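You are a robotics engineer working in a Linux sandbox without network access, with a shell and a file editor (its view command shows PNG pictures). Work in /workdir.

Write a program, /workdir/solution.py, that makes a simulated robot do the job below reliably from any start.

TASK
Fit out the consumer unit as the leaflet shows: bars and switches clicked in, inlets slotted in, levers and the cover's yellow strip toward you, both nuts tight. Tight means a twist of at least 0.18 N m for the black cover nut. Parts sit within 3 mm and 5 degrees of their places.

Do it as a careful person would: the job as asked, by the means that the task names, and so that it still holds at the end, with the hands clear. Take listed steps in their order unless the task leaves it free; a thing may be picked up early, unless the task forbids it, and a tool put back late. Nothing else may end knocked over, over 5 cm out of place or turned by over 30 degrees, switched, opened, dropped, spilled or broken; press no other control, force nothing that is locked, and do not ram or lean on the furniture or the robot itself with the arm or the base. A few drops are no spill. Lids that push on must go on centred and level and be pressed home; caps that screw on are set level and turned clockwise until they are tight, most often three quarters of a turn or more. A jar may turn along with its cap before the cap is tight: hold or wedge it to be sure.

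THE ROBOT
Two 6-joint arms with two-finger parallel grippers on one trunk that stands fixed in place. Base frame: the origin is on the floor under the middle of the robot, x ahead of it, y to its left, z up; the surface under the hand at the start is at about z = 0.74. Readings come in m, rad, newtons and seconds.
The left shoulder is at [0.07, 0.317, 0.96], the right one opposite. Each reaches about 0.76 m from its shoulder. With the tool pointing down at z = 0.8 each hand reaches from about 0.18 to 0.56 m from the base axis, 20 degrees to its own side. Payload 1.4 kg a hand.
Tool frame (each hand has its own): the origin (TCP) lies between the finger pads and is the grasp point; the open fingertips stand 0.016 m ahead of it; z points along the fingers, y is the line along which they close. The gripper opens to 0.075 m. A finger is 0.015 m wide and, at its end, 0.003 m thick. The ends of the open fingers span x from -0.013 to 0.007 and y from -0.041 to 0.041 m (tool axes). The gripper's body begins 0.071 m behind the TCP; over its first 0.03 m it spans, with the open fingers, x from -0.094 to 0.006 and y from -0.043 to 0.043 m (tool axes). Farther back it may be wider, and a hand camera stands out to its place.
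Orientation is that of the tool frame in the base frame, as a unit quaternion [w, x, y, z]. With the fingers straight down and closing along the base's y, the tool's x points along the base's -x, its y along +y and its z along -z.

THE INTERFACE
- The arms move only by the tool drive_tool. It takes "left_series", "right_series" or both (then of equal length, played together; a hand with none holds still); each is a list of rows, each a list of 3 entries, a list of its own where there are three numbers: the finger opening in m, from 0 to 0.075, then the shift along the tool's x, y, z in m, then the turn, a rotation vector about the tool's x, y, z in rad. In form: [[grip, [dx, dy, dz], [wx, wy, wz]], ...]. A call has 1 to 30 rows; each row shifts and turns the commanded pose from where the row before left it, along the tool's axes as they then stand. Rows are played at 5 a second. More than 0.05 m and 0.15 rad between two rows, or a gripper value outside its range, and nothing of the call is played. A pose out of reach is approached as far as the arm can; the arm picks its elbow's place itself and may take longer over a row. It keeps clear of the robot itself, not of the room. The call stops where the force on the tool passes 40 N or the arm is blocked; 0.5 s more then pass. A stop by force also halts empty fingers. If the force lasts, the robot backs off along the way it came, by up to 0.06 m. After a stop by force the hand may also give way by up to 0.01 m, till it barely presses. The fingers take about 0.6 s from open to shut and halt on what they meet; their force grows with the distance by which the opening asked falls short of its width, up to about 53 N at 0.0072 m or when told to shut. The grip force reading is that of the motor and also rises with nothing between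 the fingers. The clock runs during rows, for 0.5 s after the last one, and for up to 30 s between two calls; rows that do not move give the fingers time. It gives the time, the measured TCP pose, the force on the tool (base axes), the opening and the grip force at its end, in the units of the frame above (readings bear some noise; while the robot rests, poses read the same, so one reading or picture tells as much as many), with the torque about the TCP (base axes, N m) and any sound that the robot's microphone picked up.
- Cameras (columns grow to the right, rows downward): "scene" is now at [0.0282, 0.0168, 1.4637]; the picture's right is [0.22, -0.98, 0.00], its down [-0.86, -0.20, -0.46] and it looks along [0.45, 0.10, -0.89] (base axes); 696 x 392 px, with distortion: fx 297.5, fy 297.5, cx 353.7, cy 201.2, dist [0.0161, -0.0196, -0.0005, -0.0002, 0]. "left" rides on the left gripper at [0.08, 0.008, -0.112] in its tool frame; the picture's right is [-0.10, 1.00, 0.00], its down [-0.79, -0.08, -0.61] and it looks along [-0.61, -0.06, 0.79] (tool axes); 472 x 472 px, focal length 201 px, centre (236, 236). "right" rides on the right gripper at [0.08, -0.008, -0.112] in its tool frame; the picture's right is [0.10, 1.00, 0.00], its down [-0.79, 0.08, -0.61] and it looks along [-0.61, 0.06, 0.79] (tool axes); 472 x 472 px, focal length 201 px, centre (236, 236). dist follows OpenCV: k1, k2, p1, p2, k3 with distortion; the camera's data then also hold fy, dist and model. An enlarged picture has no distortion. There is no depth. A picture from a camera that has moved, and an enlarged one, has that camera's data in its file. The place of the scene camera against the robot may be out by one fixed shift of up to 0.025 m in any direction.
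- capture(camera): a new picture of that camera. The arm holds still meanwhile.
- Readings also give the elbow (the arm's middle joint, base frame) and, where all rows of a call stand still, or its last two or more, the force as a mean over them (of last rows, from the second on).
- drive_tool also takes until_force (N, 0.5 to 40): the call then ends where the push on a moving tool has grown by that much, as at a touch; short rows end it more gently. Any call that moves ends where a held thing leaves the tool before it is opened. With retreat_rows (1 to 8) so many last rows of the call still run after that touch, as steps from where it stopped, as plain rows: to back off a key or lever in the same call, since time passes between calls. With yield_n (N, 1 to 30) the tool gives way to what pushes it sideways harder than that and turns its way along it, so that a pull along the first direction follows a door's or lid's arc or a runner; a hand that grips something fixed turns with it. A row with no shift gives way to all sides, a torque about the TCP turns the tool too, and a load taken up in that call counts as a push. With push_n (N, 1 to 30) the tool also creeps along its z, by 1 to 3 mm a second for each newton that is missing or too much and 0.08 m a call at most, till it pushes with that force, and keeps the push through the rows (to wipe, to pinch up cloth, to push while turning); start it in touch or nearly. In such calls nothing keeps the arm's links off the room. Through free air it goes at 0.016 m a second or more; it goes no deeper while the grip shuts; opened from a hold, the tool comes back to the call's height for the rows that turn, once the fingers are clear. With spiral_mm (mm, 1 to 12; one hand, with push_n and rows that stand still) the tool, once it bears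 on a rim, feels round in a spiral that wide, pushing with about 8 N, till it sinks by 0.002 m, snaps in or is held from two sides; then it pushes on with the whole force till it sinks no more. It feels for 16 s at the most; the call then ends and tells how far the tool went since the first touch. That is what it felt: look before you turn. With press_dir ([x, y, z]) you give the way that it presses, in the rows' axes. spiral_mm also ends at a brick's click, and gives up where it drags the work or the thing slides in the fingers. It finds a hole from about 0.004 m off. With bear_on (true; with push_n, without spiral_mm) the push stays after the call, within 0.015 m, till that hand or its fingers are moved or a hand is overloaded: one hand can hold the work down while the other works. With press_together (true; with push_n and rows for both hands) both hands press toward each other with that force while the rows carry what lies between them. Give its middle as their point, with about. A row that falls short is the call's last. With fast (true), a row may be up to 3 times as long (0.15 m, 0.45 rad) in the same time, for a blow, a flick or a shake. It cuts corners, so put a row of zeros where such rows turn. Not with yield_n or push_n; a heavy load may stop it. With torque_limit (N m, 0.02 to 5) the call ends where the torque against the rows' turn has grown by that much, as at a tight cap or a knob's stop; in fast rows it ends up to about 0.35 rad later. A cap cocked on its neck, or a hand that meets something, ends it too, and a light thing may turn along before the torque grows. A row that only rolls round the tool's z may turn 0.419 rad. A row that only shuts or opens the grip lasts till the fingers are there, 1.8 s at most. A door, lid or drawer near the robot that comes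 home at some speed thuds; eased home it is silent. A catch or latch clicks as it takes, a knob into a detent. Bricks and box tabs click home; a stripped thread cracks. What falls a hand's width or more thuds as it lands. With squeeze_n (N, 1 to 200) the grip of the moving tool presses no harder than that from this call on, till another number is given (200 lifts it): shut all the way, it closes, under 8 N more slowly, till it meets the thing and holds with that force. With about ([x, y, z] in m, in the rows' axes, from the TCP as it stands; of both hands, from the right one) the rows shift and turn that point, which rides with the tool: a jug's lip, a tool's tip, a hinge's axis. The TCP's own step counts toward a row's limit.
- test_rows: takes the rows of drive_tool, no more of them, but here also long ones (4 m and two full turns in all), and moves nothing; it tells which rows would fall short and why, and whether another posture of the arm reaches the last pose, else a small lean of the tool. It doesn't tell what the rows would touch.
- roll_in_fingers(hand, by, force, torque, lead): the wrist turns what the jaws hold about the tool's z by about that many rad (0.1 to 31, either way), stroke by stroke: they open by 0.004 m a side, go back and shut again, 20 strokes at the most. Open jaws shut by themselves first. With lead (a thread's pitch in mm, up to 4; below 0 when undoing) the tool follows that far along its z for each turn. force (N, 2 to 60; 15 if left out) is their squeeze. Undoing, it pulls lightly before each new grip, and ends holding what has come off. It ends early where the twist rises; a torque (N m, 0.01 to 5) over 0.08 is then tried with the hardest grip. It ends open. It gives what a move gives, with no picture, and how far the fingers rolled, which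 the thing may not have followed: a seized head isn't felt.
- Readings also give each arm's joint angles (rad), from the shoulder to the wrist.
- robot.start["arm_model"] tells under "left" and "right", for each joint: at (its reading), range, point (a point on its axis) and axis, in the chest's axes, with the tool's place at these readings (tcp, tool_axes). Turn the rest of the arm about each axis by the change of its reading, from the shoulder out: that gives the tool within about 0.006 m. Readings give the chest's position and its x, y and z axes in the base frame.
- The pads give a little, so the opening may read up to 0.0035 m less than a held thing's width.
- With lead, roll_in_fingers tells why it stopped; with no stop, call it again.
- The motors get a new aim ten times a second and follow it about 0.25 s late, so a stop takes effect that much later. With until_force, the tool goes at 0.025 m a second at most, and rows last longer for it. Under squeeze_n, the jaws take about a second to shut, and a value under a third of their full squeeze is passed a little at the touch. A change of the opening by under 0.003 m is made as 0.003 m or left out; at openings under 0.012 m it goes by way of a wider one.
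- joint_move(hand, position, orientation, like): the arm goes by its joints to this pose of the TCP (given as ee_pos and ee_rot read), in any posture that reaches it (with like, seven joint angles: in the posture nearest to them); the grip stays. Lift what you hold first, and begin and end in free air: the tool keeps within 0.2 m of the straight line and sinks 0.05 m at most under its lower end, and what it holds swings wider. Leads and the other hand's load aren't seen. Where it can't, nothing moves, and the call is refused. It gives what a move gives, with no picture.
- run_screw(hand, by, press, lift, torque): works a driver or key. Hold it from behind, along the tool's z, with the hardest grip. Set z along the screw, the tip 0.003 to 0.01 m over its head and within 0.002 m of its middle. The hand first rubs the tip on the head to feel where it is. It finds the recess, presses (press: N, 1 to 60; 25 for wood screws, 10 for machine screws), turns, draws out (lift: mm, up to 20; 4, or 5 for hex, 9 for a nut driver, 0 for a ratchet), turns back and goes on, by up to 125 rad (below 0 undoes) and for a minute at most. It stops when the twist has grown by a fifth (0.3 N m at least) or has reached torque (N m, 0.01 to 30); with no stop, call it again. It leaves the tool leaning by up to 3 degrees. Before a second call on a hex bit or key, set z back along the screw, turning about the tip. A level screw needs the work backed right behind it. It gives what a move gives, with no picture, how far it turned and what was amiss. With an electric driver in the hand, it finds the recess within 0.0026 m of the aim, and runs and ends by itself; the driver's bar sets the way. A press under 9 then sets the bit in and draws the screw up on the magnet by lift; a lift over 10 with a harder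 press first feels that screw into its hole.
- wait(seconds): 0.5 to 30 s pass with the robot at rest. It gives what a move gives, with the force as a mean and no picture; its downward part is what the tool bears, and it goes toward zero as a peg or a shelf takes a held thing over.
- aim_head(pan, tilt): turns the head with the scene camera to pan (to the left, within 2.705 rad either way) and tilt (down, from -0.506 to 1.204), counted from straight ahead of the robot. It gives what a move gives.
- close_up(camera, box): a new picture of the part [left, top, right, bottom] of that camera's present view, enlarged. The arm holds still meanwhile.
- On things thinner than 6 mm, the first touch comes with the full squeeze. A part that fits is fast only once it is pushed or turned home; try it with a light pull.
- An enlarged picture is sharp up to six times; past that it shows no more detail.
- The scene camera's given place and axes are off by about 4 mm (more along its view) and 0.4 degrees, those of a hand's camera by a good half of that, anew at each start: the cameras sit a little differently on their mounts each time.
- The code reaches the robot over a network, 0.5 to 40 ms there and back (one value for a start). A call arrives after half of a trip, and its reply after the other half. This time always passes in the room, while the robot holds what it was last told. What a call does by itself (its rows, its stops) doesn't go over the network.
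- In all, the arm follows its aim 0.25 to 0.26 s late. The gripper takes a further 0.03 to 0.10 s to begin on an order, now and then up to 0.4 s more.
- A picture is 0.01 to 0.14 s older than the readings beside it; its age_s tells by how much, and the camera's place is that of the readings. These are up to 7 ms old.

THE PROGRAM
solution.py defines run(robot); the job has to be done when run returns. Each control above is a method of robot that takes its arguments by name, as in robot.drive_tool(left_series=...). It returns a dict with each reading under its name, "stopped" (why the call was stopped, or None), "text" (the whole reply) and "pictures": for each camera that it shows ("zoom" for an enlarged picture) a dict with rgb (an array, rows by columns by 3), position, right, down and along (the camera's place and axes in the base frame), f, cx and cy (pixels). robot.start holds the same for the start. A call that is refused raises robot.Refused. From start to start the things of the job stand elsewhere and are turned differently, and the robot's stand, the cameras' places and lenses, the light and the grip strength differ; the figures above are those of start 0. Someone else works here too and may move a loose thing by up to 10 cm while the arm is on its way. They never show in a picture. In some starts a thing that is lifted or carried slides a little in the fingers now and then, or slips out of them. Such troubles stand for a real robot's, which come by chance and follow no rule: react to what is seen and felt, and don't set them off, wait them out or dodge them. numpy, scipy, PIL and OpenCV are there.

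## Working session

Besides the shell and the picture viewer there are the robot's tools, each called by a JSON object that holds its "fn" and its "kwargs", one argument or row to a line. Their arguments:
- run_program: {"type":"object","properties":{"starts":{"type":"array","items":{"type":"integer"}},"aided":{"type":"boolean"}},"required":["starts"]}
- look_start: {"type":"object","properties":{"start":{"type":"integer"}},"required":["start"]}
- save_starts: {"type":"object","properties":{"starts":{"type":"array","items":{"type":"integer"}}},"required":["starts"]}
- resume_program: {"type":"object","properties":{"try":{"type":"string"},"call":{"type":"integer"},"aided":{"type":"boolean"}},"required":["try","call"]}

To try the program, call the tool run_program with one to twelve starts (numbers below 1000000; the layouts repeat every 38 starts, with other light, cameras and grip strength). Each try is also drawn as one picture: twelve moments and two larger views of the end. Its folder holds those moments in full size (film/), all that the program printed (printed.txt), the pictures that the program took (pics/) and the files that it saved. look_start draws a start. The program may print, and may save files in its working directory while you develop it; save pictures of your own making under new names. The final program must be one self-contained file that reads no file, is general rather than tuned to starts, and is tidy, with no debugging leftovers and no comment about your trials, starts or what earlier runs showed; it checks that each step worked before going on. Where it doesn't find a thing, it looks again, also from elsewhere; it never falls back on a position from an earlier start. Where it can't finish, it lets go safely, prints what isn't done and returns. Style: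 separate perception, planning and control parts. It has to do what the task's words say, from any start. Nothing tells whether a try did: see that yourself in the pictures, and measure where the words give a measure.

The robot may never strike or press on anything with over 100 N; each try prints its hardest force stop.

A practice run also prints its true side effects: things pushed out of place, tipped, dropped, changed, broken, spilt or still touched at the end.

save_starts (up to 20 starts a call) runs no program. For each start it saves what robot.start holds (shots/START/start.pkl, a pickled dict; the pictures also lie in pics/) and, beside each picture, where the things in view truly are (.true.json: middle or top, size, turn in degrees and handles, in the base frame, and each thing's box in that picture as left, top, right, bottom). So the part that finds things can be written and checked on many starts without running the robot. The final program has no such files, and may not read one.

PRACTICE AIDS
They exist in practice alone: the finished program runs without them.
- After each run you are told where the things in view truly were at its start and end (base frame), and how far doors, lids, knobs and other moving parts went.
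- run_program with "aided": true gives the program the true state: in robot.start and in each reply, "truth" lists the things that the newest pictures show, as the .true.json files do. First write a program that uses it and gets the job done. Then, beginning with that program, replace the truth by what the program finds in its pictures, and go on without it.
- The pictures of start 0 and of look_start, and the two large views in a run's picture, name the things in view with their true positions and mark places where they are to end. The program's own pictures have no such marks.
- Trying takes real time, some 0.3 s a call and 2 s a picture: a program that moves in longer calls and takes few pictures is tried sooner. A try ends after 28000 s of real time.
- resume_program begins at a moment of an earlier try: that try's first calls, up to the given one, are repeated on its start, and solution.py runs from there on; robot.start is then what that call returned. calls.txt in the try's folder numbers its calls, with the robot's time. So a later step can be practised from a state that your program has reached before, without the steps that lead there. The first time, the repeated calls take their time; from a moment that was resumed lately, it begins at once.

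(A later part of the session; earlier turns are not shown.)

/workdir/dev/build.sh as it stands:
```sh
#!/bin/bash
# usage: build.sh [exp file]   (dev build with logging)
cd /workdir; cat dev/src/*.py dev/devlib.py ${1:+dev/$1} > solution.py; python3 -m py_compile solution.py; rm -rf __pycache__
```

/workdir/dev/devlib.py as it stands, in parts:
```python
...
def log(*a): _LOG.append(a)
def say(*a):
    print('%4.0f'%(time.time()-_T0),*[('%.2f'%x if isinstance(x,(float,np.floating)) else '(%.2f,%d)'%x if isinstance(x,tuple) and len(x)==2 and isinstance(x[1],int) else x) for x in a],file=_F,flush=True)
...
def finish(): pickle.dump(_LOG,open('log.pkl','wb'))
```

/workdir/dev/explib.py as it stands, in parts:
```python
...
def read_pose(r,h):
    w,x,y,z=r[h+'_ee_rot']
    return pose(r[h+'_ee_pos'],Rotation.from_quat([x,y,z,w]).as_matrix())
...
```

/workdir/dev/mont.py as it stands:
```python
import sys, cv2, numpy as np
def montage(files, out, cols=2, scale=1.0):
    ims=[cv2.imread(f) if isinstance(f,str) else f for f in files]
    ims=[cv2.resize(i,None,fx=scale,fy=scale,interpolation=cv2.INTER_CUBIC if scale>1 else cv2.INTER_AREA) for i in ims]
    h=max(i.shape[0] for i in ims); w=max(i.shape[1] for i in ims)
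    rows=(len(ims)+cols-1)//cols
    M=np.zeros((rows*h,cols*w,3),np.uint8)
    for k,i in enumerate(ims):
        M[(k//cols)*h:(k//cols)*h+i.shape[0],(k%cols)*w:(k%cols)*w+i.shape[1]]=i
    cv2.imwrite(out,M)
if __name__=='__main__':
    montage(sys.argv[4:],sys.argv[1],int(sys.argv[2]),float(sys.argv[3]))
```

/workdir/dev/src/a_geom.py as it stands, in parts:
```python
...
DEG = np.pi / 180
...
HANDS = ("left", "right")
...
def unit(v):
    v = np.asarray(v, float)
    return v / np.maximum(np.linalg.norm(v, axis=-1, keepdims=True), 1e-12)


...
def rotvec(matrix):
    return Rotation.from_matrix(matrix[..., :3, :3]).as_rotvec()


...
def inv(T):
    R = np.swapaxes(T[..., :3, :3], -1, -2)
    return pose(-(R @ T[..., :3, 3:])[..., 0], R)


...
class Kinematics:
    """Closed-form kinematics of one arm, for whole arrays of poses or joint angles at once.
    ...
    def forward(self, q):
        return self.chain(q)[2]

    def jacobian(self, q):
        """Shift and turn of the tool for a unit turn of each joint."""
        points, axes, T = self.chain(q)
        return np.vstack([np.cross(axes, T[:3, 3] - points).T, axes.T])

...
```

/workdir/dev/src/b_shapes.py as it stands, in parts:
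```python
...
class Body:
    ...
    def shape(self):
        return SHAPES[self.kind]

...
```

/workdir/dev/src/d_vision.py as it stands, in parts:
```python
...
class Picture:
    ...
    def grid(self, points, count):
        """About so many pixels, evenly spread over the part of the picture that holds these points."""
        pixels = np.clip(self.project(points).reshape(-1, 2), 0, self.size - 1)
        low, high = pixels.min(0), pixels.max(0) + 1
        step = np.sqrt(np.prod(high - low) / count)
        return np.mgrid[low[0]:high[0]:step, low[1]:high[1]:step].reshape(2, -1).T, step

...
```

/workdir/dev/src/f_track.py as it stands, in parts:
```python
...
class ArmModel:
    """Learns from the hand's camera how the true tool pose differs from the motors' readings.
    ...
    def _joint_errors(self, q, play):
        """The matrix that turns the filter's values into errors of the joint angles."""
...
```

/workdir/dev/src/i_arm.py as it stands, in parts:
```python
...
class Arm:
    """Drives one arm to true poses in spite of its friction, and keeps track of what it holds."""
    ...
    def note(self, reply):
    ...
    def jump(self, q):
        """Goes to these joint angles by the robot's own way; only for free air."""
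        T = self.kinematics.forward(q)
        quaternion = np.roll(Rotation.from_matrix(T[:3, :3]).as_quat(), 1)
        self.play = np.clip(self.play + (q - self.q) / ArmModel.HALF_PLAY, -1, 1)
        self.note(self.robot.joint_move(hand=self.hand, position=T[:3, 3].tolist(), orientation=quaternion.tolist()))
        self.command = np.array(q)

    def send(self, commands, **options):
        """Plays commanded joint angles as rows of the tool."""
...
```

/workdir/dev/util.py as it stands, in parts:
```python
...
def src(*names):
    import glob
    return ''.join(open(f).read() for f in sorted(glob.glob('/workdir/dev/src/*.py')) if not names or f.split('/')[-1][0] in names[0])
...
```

```bash
cd /workdir/dev; export OMP_NUM_THREADS=1 OPENBLAS_NUM_THREADS=1; cat > an7.py <<'E'
from util import *
import glob
exec(src('abcdef'))
d=pickle.load(open('/workdir/shots/0/start.pkl','rb'))
K={h:Kinematics(h,d['arm_model'][h],np.array(d['chest position'])) for h in HANDS}
L=[l for l in pickle.load(open(sys.argv[1]+'/log.pkl','rb')) if l[0]=='follow']
np.set_printoptions(precision=0,floatmode='fixed',formatter={'float':lambda x:'%4.0f'%x})
for _,h,q0,q1,q,c,lead,n in L[:48]:
    load=np.diag(ArmModel(K[h])._joint_errors(q,0)[:,12:18])
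    print('%2d'%n,np.clip((q1-q0)*1e3,-999,999),'lag',(c-q)*1e3,'short',(q1-q)*1e3,'%.1f %.1f %.2f'%tuple(load[1:4]))
E
python3 an7.py ../runs/010_start38
```

```text
19 [-254  194  -93  -99    5  999] lag [ -10    8  -11  -11    7    6] short [  -3   -8    1    0   -3   -2] 7.9 5.6 0.17
34 [ 447  -58  101 -200 -403 -999] lag [   5  -11    7   -8  -11   -5] short [  -2    6   -5    3   -0    3] 7.5 5.8 0.40
12 [ 398 -194  245 -397  400  903] lag [   5  -18   15  -10   12    7] short [  -1   -5    6   -1    4    0] 6.2 6.1 0.86
20 [-801  295 -344  399  454  800] lag [  -7    9  -11   10   10    6] short [   2   -2    1   -1   -0   -1] 8.4 5.7 0.37
18 [-220   36  328 -170 -513  777] lag [  -3   11    5  -14  -10    6] short [   5    1   -7   -4   -0   -0] 7.6 4.6 0.10
 8 [  -0  132   57 -200   -0    5] lag [  -2   11    9  -16   -8    6] short [   2   -0    1   -4    2   -0] 8.0 3.9 0.11
 3 [   8   -0    1   -3    4    0] lag [   8    5    5   -8    8    4] short [   2   -2   -4    7   -3   -2] 8.0 3.9 0.11
 8 [   0 -133  -60  194   -0    0] lag [   2  -16  -13   13    6   -0] short [  -5    1   -1    2    2   -5] 7.6 4.6 0.12
16 [ 587  541 -999  479   29 -269] lag [   8    8   21  -20    8   -2] short [   4   -3   15  -10   -1    5] 12.7 5.6 0.14
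 8 [  10   60   87 -134   -5   -2] lag [   6   15   13  -14   -7   -3] short [  -0    6    0    3    2    3] 12.8 5.5 0.13
 3 [   1   18    0   -9    3   -2] lag [   5   13    2   -9    7   -5] short [  -1   -0  -11    6   -2    0] 12.8 5.4 0.11
 3 [  -8   -3   -5    3   -6   -0] lag [  -6  -20    0    1   -9   -3] short [  -1   -5   13  -11   -1    2] 12.9 5.4 0.11
 3 [  -1   -3    9   -7    3    4] lag [  -4  -17    3   -5    5    5] short [   2    1   -4    7   -2   -1] 12.9 5.4 0.12
 3 [   9    2   -9   10   -5   -5] lag [   6    8   -1    1   -7   -2] short [   1   -5    5   -5    2    2] 12.9 5.4 0.11
12 [  -1   42   36  -82    6   -9] lag [  -0   44   30  -62    8   -7] short [  -1   35   24  -54    1   -4] 12.9 5.4 0.12
 7 [   0  -57  -59  116   -0    0] lag [   1  -28   -3    6   -1   -3] short [   0  -10   -0    4   -0    0] 12.9 5.5 0.10
15 [ 166 -974  999 -288   42  469] lag [  -3    8   11  -13    9   -5] short [  -8   -7   -1    2    2   -9] 4.7 4.8 0.07
 8 [ -10  136  101 -244    3  -15] lag [  -7    8   14  -19   11   -9] short [  -3   -2    3   -6    3   -4] 5.1 4.0 0.07
 3 [  -3   -3    3   -7    3   -3] lag [  -3  -13   13  -16    8   -8] short [   2   11    0    0   -2   -0] 5.1 4.0 0.10
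 8 [   0 -143 -102  245   -0    0] lag [   2  -13   -8    6    8   -1] short [   2    5   -6    1   -0    3] 4.6 4.9 0.10
11 [-295  651 -999  370    1 -571] lag [  -7    6   12  -12    9   -8] short [  -2   -5   -0    5    1    0] 10.9 5.5 0.07
 9 [  -5   63  149 -220    3   -4] lag [  -8    2   16  -16   12  -12] short [  -3   -5    4   -3    3   -4] 11.0 5.2 0.07
 3 [   8   -3   26  -25    3    6] lag [   6  -17   12   -9   12    7] short [   1   -1   -2    6    1    3] 10.9 5.1 0.08
 3 [   3   -3   -4    6   -4    3] lag [   5  -22   -1   -0   -6    8] short [  -1   -5    5   -6    1    3] 11.0 5.2 0.07
 3 [  -0   -2    5   -7    5    2] lag [   3  -22   11   -9   12    8] short [  -2   -2   -2    3    0    0] 11.0 5.1 0.08
 3 [  -8   -4   -1    6    0   -3] lag [  -6  -23   -1    7   10   -7] short [   1   -2   -5    5   -2    2] 10.9 5.1 0.07
 5 [   1   15    9  -26   -3    4] lag [  -1    7   12  -12   -8    6] short [   1    3   -1   -2   -1   -1] 11.0 5.1 0.08
 7 [   0  -61  -70  130   -0    0] lag [  -2  -22   -5    7   -7    3] short [  -4    0   -2    2   -0   -1] 10.8 5.3 0.08
13 [ 600 -377  559 -171   -4  679] lag [   7    9    9   -9   -9   13] short [   3    4   -3    2   -2    8] 7.3 4.9 0.08
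 8 [   8  118   81 -196   -4    8] lag [   9   11   14  -17   -6   10] short [   3    3    4   -7    3    3] 7.7 4.3 0.08
 3 [  -0    2    5   -8    5    3] lag [   6    8   12  -17    9   12] short [  -0   -2   -0   -3   -2    3] 7.7 4.3 0.07
 8 [   0 -113  -84  196   -0    0] lag [   8  -21   -8    6    9   12] short [   0   -0   -4    0   -0    1] 7.4 4.9 0.07
13 [-637  405 -764  356   -5 -724] lag [  -5    3   12   -5   -2   -2] short [   2   -5    0   11    5    6] 11.3 5.5 0.06
 9 [   1   62  147 -210    3    8] lag [   4    2   13   -9    8   10] short [   3   -3    1    1   -2   -2] 11.4 5.2 0.06
 3 [  15    0   20  -16    1    4] lag [   9   -3   18  -11   10    9] short [   1   -7    6   -1    1   -2] 11.4 5.2 0.05
 3 [   1   -7    5    0   -3   -0] lag [   9  -28   10    2   -2    5] short [   1   -5   -6   11    2   -1] 11.4 5.2 0.06
 3 [  -0   -6   -7   13    4   -3] lag [   5  -30    1    7   11   -6] short [  -2   -4    7    1    1   -2] 11.4 5.2 0.06
 3 [  -7   -5   10    1    3   -3] lag [  -5  -28   15    8   13   -5] short [   0    0    3    1    3    1] 11.4 5.2 0.06
 6 [  -1   17   17  -32    3    3] lag [  -3   -1   17  -14   11    9] short [   2    0    3   -4   -1   -1] 11.4 5.1 0.06
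 7 [   0  -58  -70  128   -0    0] lag [  -1  -25   -6   11    8    7] short [   1    4   -5    4   -3    0] 11.3 5.4 0.06
```

```bash
cd /workdir/dev; cat > exp7.py <<'E'

def run(robot):
  try:
    arm=Arm(robot,'left'); other=Arm(robot,'right'); other.jump(np.array([-115*DEG,0.05,0.2,1.3,0,0]))
    q0=np.array([-.3,.1,.1,1.0,0,0]); d=np.array([1,1,1,-1,1,1])*0.006
    def rec(tag): log(tag,arm.command.copy(),arm.q.copy(),arm.read_pose.copy(),arm.force.copy(),np.array(arm.reply['left_ft_torque']),arm.reply['clock'])
    for tag in 'abcdef':
        arm.jump(q0)
        for k in range(24):
            c=arm.command+d
            if tag=='a': arm.send([c])
            if tag=='b': arm.send([c,c,c])
            if tag=='c': arm.send([c]); rec('c0'); arm.note(robot.wait(seconds=0.5))
            if tag=='d': arm.jump(c)
            if tag=='e': arm.send(np.linspace(arm.command,c,5)[1:])
            if tag=='f': arm.send([c if k<6 else arm.command])
            rec(tag)
  except Exception: say(traceback.format_exc()); say(arm.reply['text'])
  finish()
E
./build.sh exp7.py
```

```text
(no output)
```

{"fn": "run_program", "kwargs": {
  "starts": [38]
}}

```text
start 38: the program ran to its end; ended at 161 s after 175 calls; force stops 0; side effects: none; picture: runs/011_start38/film.png
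truly, at the start (base frame, m): cable inlet middle [0.425, 0.303, 0.758], turned 15.0 degrees; cable inlet middle [0.506, -0.029, 0.758], turned -53.0 degrees; cable inlet middle [0.258, 0.074, 0.758], turned -127.0 degrees; cable inlet middle [0.305, 0.14, 0.758], turned -113.0 degrees; white front cover middle [0.497, -0.259, 0.763], turned 166.0 degrees; red main switch middle [0.189, 0.457, 0.758], turned 89.0 degrees; blue earth leakage switch middle [0.651, 0.478, 0.758], turned 16.0 degrees; narrow circuit breaker middle [0.495, 0.404, 0.776], turned -50.0 degrees; narrow circuit breaker middle [0.344, 0.549, 0.776], turned -86.0 degrees; narrow circuit breaker middle [0.303, 0.475, 0.776], turned -78.0 degrees; blue earth leakage switch middle [0.537, 0.286, 0.758], turned -164.0 degrees; narrow circuit breaker middle [0.334, 0.437, 0.776], turned -79.0 degrees; narrow circuit breaker middle [0.35, 0.391, 0.776], turned -83.0 degrees; narrow circuit breaker middle [0.279, 0.309, 0.776], turned -94.0 degrees; green earth bar middle [0.189, 0.551, 0.746], turned -145.0 degrees; blue neutral bar middle [0.451, 0.605, 0.746], turned -13.0 degrees
truly, at the end (base frame, m): cable inlet middle [0.425, 0.303, 0.758], turned 15.0 degrees; cable inlet middle [0.506, -0.029, 0.758], turned -53.0 degrees; cable inlet middle [0.258, 0.074, 0.758], turned -127.0 degrees; cable inlet middle [0.305, 0.14, 0.758], turned -113.0 degrees; white front cover middle [0.497, -0.259, 0.763], turned 166.0 degrees; red main switch middle [0.189, 0.457, 0.758], turned 89.0 degrees; blue earth leakage switch middle [0.651, 0.478, 0.758], turned 16.0 degrees; narrow circuit breaker middle [0.495, 0.404, 0.776], turned -50.0 degrees; narrow circuit breaker middle [0.344, 0.549,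 0.776], turned -86.0 degrees; narrow circuit breaker middle [0.303, 0.475, 0.776], turned -78.0 degrees; blue earth leakage switch middle [0.537, 0.286, 0.758], turned -164.0 degrees; narrow circuit breaker middle [0.334, 0.437, 0.776], turned -79.0 degrees; narrow circuit breaker middle [0.35, 0.391, 0.776], turned -83.0 degrees; narrow circuit breaker middle [0.279, 0.309, 0.776], turned -94.0 degrees; green earth bar middle [0.189, 0.551, 0.746], turned -145.0 degrees; blue neutral bar middle [0.451, 0.605, 0.746], turned -13.0 degrees
```

```bash
cd /workdir/dev; export OMP_NUM_THREADS=1 OPENBLAS_NUM_THREADS=1; cat > an8.py <<'E'
from util import *
exec(src('abcdef'))
d=pickle.load(open('/workdir/shots/0/start.pkl','rb'))
K=Kinematics('left',d['arm_model']['left'],np.array(d['chest position']))
L=pickle.load(open(sys.argv[1]+'/log.pkl','rb'))
import matplotlib; matplotlib.use('Agg'); import matplotlib.pyplot as plt
tags=list(dict.fromkeys(l[0] for l in L))
fig,ax=plt.subplots(len(tags),3,figsize=(16,2*len(tags)))
for i,t in enumerate(tags):
    R=[l for l in L if l[0]==t]
    c=np.array([l[1] for l in R]); q=np.array([l[2] for l in R])
    tau=np.array([K.jacobian(l[2]).T@np.r_[l[4],l[5]] for l in R])
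    ax[i,0].plot((c-q)*1e3); ax[i,0].set_ylabel(t); ax[i,1].plot(-tau/np.array([80,80,80,10,10,10])*1e3)
    ax[i,2].plot((K.forward(c)-K.forward(q))[:,:3,3]*1e3)
    for a in ax[i]: a.grid()
plt.tight_layout(); plt.savefig('/tmp/p.png',dpi=80)
E
python3 an8.py ../runs/011_start38 2>&1 | tail -3; cat ../runs/011_start38/log.txt
```

```text
    import matplotlib; matplotlib.use('Agg'); import matplotlib.pyplot as plt
    ^^^^^^^^^^^^^^^^^
ModuleNotFoundError: No module named 'matplotlib'
```

```bash
cd /workdir/dev; export OMP_NUM_THREADS=1 OPENBLAS_NUM_THREADS=1; cat >> util.py <<'E'
COLS=[(0,0,255),(0,160,0),(255,0,0),(0,170,220),(200,0,200),(120,120,120)]
def plot(Y,title='',X=None,w=480,h=170,dots=False):
    Y=np.array(Y,float).reshape(len(Y),-1); X=np.arange(len(Y)) if X is None else np.array(X)
    im=np.full((h,w,3),255,np.uint8); lo,hi=np.nanmin(Y),np.nanmax(Y)+1e-9
    py=lambda y:int(h-8-(y-lo)/(hi-lo)*(h-22)); px=lambda x:int(36+(x-X.min())/(np.ptp(X)+1e-9)*(w-44))
    st=10**np.floor(np.log10((hi-lo)/3)); st*=1 if (hi-lo)/st<8 else 2 if (hi-lo)/st<16 else 5
    for y in np.arange(np.ceil(lo/st)*st,hi,st): cv2.line(im,(34,py(y)),(w,py(y)),(215,215,215)); cv2.putText(im,'%g'%round(y,6),(0,py(y)+4),0,.35,(0,0,0))
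    for k in range(Y.shape[1]):
        P=[(px(x),py(y)) for x,y in zip(X,Y[:,k]) if np.isfinite(y)]
        if dots: [cv2.circle(im,p,1,COLS[k%6],-1) for p in P]
        else: cv2.polylines(im,[np.array(P)],False,COLS[k%6],1,cv2.LINE_AA)
    cv2.putText(im,title+' x[%.3g..%.3g]'%(X.min(),X.max()),(40,11),0,.4,(0,0,0)); return im
E
cat > an8.py <<'E'
from util import *
exec(src('abcdef'))
d=pickle.load(open('/workdir/shots/0/start.pkl','rb'))
K=Kinematics('left',d['arm_model']['left'],np.array(d['chest position']))
L=pickle.load(open(sys.argv[1]+'/log.pkl','rb'))
tags=list(dict.fromkeys(l[0] for l in L)); I=[]
for i,t in enumerate(tags):
    R=[l for l in L if l[0]==t]
    c=np.array([l[1] for l in R]); q=np.array([l[2] for l in R])
    tau=np.array([K.jacobian(l[2]).T@np.r_[l[4],l[5]] for l in R])
    I+=[plot((c-q)*1e3,t+' lag'),plot(-tau/np.array([80,80,80,10,10,10])*1e3,'tau/K'),plot((K.forward(c)-K.forward(q))[:,:3,3]*1e3,'cart')]
montage(I,'/tmp/p.png',3)
E
python3 an8.py ../runs/011_start38 2>&1 | tail -3
```

```text
(no output)
```

View /tmp/p.png

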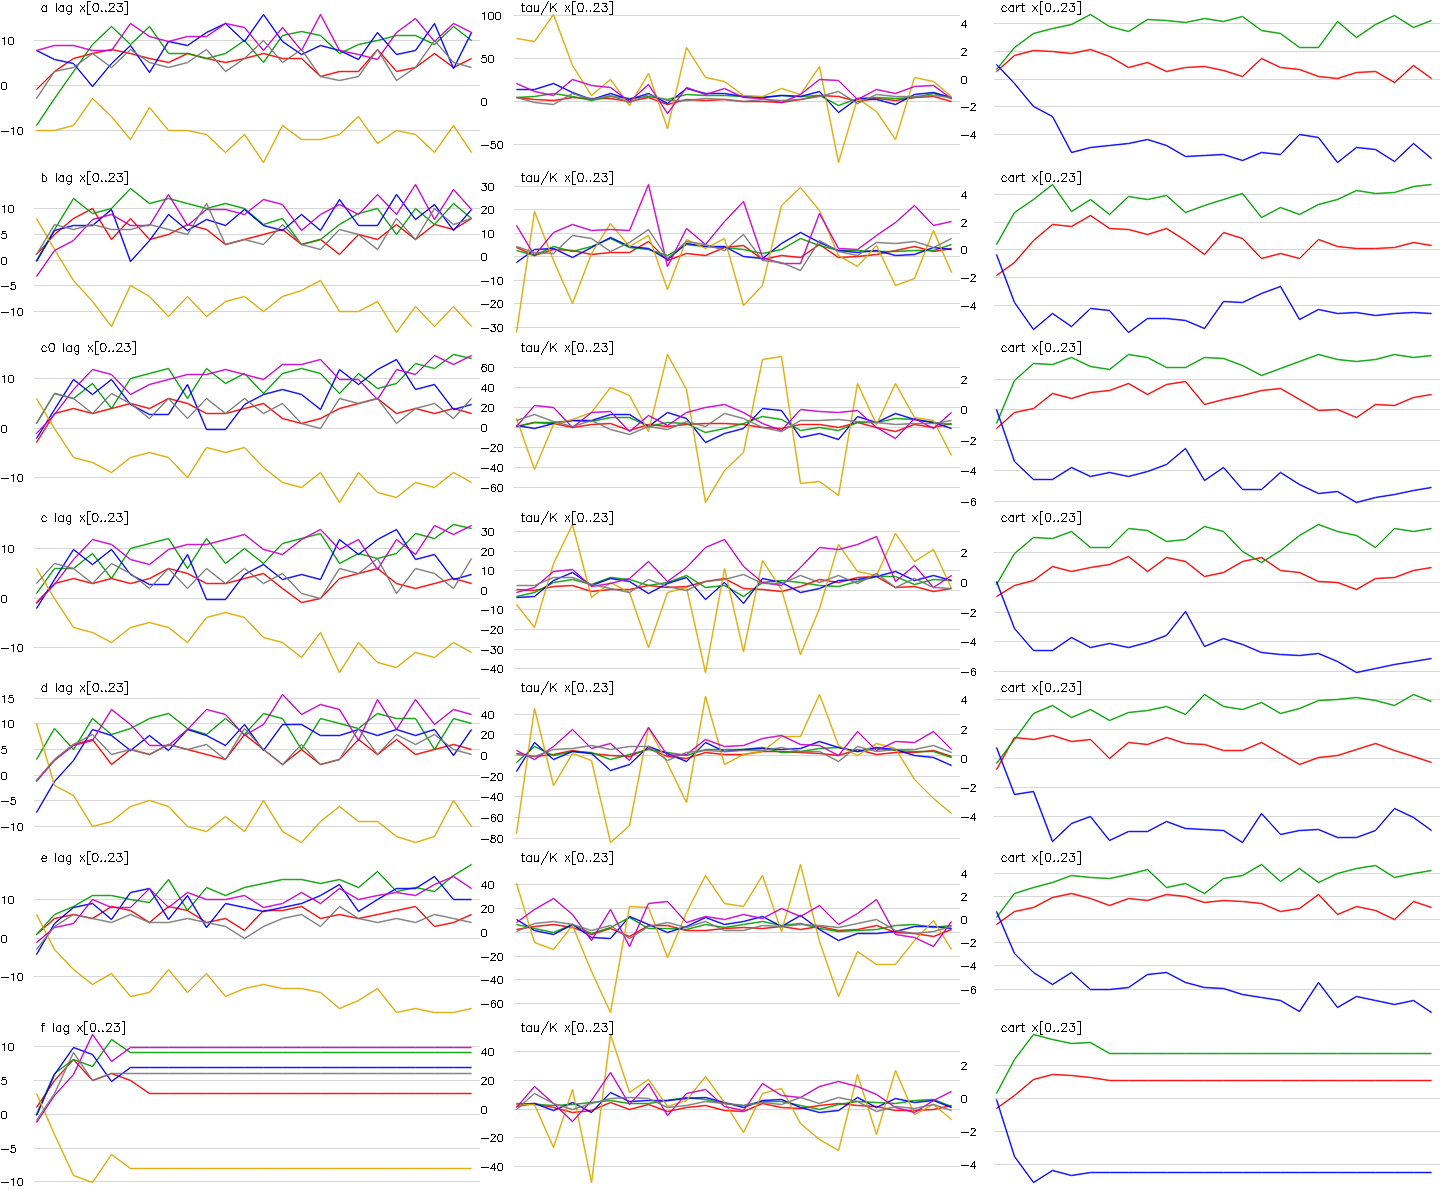

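```bash
cd /workdir/dev; cat > exp7.py <<'E'

def run(robot):
  try:
    arm=Arm(robot,'left'); other=Arm(robot,'right'); other.jump(np.array([-115*DEG,0.05,0.2,1.3,0,0]))
    q0=np.array([-.3,.1,.1,1.0,0,0])
    def d(T0): D=inv(T0)@arm.read_pose; return np.r_[D[:3,3],rotvec(D)]*1e3
    for name,row,n in [('roll.4',[0,0,0,0,0,.0004],3),('x.04',[4e-5,0,0,0,0,0],6),('x.4',[4e-4,0,0,0,0,0],2),('roll1.4',[0,0,0,0,0,.0014],2)]:
        arm.jump(q0); r=unit(row)*(0.01 if row[0] else 0.04)
        arm.note(robot.drive_tool(left_series=[[.075,r[:3].tolist(),r[3:].tolist()]]*2)); T0=arm.read_pose
        for k in range(n):
            arm.note(robot.drive_tool(left_series=[[.075,row[:3],row[3:]]]*30)); say(name,k,d(T0))
    arm.jump(q0); q1=q0+[.3,.3,-.3,-.3,.4,.8]
    for k in range(10):
        arm.send(np.r_[np.linspace(q0,q1,12)[1:],np.linspace(q1,q0,17)[1:],[q0]]); say('loop',(q0-arm.q)*1e3)
    arm.jump(q1); arm.jump(q0); say('jump',(q0-arm.q)*1e3)
    say(robot.test_rows(left_series=[[.075,[0,0,.05],[0,0,0]],[.075,[0,0,0],[0,0,3]],[.075,[-.5,0,0],[0,0,0]]])['text'])
  except Exception: say(traceback.format_exc()); say(arm.reply['text'])
  finish()
E
./build.sh exp7.py
```

```text
(no output)
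```

{"fn": "run_program", "kwargs": {
  "starts": [38]
}}

```text
start 38: the program ran to its end; ended at 159 s after 36 calls; force stops 0; side effects: none; picture: runs/012_start38/film.png
truly, at the start (base frame, m): cable inlet middle [0.425, 0.303, 0.758], turned 15.0 degrees; cable inlet middle [0.506, -0.029, 0.758], turned -53.0 degrees; cable inlet middle [0.258, 0.074, 0.758], turned -127.0 degrees; cable inlet middle [0.305, 0.14, 0.758], turned -113.0 degrees; white front cover middle [0.497, -0.259, 0.763], turned 166.0 degrees; red main switch middle [0.189, 0.457, 0.758], turned 89.0 degrees; blue earth leakage switch middle [0.651, 0.478, 0.758], turned 16.0 degrees; narrow circuit breaker middle [0.495, 0.404, 0.776], turned -50.0 degrees; narrow circuit breaker middle [0.344, 0.549, 0.776], turned -86.0 degrees; narrow circuit breaker middle [0.303, 0.475, 0.776], turned -78.0 degrees; blue earth leakage switch middle [0.537, 0.286, 0.758], turned -164.0 degrees; narrow circuit breaker middle [0.334, 0.437, 0.776], turned -79.0 degrees; narrow circuit breaker middle [0.35, 0.391, 0.776], turned -83.0 degrees; narrow circuit breaker middle [0.279, 0.309, 0.776], turned -94.0 degrees; green earth bar middle [0.189, 0.551, 0.746], turned -145.0 degrees; blue neutral bar middle [0.451, 0.605, 0.746], turned -13.0 degrees
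truly, at the end (base frame, m): cable inlet middle [0.425, 0.303, 0.758], turned 15.0 degrees; cable inlet middle [0.506, -0.029, 0.758], turned -53.0 degrees; cable inlet middle [0.258, 0.074, 0.758], turned -127.0 degrees; cable inlet middle [0.305, 0.14, 0.758], turned -113.0 degrees; white front cover middle [0.497, -0.259, 0.763], turned 166.0 degrees; red main switch middle [0.189, 0.457, 0.758], turned 89.0 degrees; blue earth leakage switch middle [0.651, 0.478, 0.758], turned 16.0 degrees; narrow circuit breaker middle [0.495, 0.404, 0.776], turned -50.0 degrees; narrow circuit breaker middle [0.344, 0.549, 0.776], turned -86.0 degrees; narrow circuit breaker middle [0.303, 0.475, 0.776], turned -78.0 degrees; blue earth leakage switch middle [0.537, 0.286, 0.758], turned -164.0 degrees; narrow circuit breaker middle [0.334, 0.437, 0.776], turned -79.0 degrees; narrow circuit breaker middle [0.35, 0.391, 0.776], turned -83.0 degrees; narrow circuit breaker middle [0.279, 0.309, 0.776], turned -94.0 degrees; green earth bar middle [0.189, 0.551, 0.746], turned -145.0 degrees; blue neutral bar middle [0.451, 0.605, 0.746], turned -13.0 degrees
```

```bash
cat /workdir/runs/012*/log.txt
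```

```text
   5 roll.4 0 [ 1.0 -0.3 -0.4  0.3  0.3 12.3]
   8 roll.4 1 [ 1.0  0.0 -0.5  0.2  0.5 22.7]
  11 roll.4 2 [ 0.9 -0.2 -0.5  2.8  0.1 37.0]
  14 x.04 0 [ 0.1  0.2  0.1 -0.4 -0.1 -1.9]
  17 x.04 1 [ 0.1  0.2  0.1 -0.4 -0.1 -1.9]
  19 x.04 2 [ 0.1  0.2  0.1 -0.4 -0.1 -1.9]
  22 x.04 3 [ 0.1  0.2  0.1 -0.4 -0.1 -1.9]
  25 x.04 4 [ 0.1  0.2  0.1 -0.4 -0.1 -1.9]
  27 x.04 5 [ 0.2  0.2  0.0 -0.4 -0.1 -1.9]
  30 x.4 0 [12.0  0.6 -1.1 -0.7 -2.0 -1.9]
  33 x.4 1 [23.8  0.4 -0.2 -0.7 -2.0 -1.9]
  37 roll1.4 0 [-0.3  1.6  0.3  1.8  0.5 41.2]
  39 roll1.4 1 [-0.4  1.5  0.3  4.5 -1.4 78.2]
  43 loop [ -3.0 -13.0   8.8  12.0 -10.2  -9.0]
  45 loop [ -3.0 -12.0   8.8  10.0  -9.2  -9.0]
  48 loop [-5.0 -8.0  7.8  7.0 -7.2 -7.0]
  50 loop [ -3.0 -10.0   8.8  10.0 -10.2  -5.0]
  53 loop [ -2.0 -17.0  14.8   3.0 -14.2  -5.0]
  56 loop [  2.0 -19.0  19.8   7.0 -19.2   0.0]
  58 loop [ -3.0  -8.0   8.8  10.0 -12.2  -3.0]
  61 loop [ -3.0 -17.0  15.8   5.0 -12.2  -9.0]
  64 loop [ -2.0 -13.0  14.8   2.0 -12.2  -3.0]
  66 loop [  0.0 -15.0  19.8   5.0 -16.2  -3.0]
  67 jump [  0.0 -10.0  10.8  14.0  -7.2  -5.0]
  67 left hand would fall short: row 2, 3 (row 2: joint 6 at its end (1 is at the shoulder); short by 0.001 m and 0.82 rad; no clear posture reaches the last pose from here)
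```

```bash
cd /workdir/dev; export OMP_NUM_THREADS=1 OPENBLAS_NUM_THREADS=1; cat > an9.py <<'E'
from util import *
exec(src('abcdef'))
d=pickle.load(open('/workdir/shots/0/start.pkl','rb'))
K=Kinematics('left',d['arm_model']['left'],np.array(d['chest position']))
L=pickle.load(open('../runs/011_start38/log.pkl','rb'))
np.set_printoptions(precision=2)
for t in 'abcde':
    R=[l for l in L if l[0]==t][5:]
    c=np.array([l[1] for l in R]); q=np.array([l[2] for l in R]); lag=(c-q)*1e3
    x=np.arange(len(lag)); lag=lag-np.array([np.polyval(np.polyfit(x,l,1),x) for l in lag.T]).T
    C=np.corrcoef(lag.T)
    print(t,lag.std(0),'corr 12 %.2f 23 %.2f 13 %.2f 05 %.2f 04 %.2f'%(C[1,2],C[2,3],C[1,3],C[0,5],C[0,4]),'auto',(lag[1:]*lag[:-1]).mean(0)/lag.var(0))
    print('   fk-read',np.std([(K.forward(l[2])-l[3])[:3,3]*1e3 for l in R],0))
print(np.array([l[2] for l in L if l[0]=='a'])[5:14]*1e3)
E
python3 an9.py
```

```text
a [1.58 2.12 3.28 2.76 2.78 2.71] corr 12 -0.73 23 -0.89 13 0.60 05 0.83 04 -0.33 auto [-0.11 -0.04 -0.17 -0.32 -0.11 -0.09]
   fk-read [0.24 0.26 0.26]
b [1.8  2.45 2.45 2.34 2.28 2.48] corr 12 -0.41 23 -0.59 13 -0.13 05 0.54 04 -0.22 auto [ 0.03  0.33 -0.27 -0.16 -0.58 -0.14]
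   fk-read [0.26 0.21 0.3 ]
c [1.73 2.36 3.35 2.51 2.18 2.3 ] corr 12 -0.69 23 -0.79 13 0.45 05 0.47 04 -0.31 auto [ 0.48  0.02  0.24  0.03 -0.03 -0.43]
   fk-read [0.21 0.25 0.29]
d [1.58 2.04 1.78 2.54 2.68 2.05] corr 12 -0.48 23 -0.76 13 0.54 05 0.87 04 -0.77 auto [-0.24 -0.33 -0.42  0.05 -0.21 -0.31]
   fk-read [0.18 0.31 0.31]
e [1.71 2.2  2.94 2.22 1.76 1.57] corr 12 -0.61 23 -0.79 13 0.69 05 0.39 04 -0.41 auto [-0.05 -0.24 -0.07 -0.22 -0.27  0.08]
   fk-read [0.23 0.27 0.25]
[[-271.   127.   127.2  976.    22.2   28. ]
 [-264.   129.   139.2  963.    31.2   37. ]
 [-257.   141.   138.2  962.    38.2   44. ]
 [-253.   147.   145.2  956.    43.2   49. ]
 [-246.   154.   148.2  951.    49.2   52. ]
 [-239.   159.   152.2  949.    52.2   63. ]
 [-234.   162.   162.2  939.    59.2   66. ]
 [-229.   173.   162.2  939.    70.2   68. ]
 [-222.   173.   174.2  925.    71.2   79. ]]
```

```bash
cd /workdir/dev; export OMP_NUM_THREADS=1 OPENBLAS_NUM_THREADS=1; cat > an9.py <<'E'
from util import *
exec(src('abcdef'))
d=pickle.load(open('/workdir/shots/0/start.pkl','rb'))
K=Kinematics('left',d['arm_model']['left'],np.array(d['chest position']))
L=pickle.load(open('../runs/011_start38/log.pkl','rb'))
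np.set_printoptions(precision=2); A=[]
for t in 'abcde':
    R=[l for l in L if l[0]==t][5:]
    lag=np.array([np.r_[(K.forward(l[1])-K.forward(l[2]))[:3,3],rotvec(K.forward(l[1])@inv(K.forward(l[2])))] for l in R])*1e3
    x=np.arange(len(lag)); lag=lag-np.array([np.polyval(np.polyfit(x,l,1),x) for l in lag.T]).T
    print(t,lag.std(0),np.abs(lag[:,:3]).max(0)); A.append(lag[:,:3].ravel())
print(np.corrcoef(A))
E
python3 an9.py
```

```text
a [0.42 0.66 0.56 2.63 1.87 1.82] [0.77 1.47 1.16]
b [0.62 0.6  0.76 2.3  1.93 2.14] [1.22 1.25 1.85]
c [0.5  0.67 0.65 2.06 1.97 2.2 ] [0.98 1.68 2.16]
d [0.44 0.36 0.61 2.09 3.02 1.31] [0.97 0.92 1.3 ]
e [0.47 0.6  0.66 1.77 2.67 1.55] [0.98 1.42 1.31]
[[ 1.    0.08 -0.1   0.03  0.02]
 [ 0.08  1.    0.1   0.07 -0.01]
 [-0.1   0.1   1.    0.11  0.02]
 [ 0.03  0.07  0.11  1.    0.04]
 [ 0.02 -0.01  0.02  0.04  1.  ]]
```

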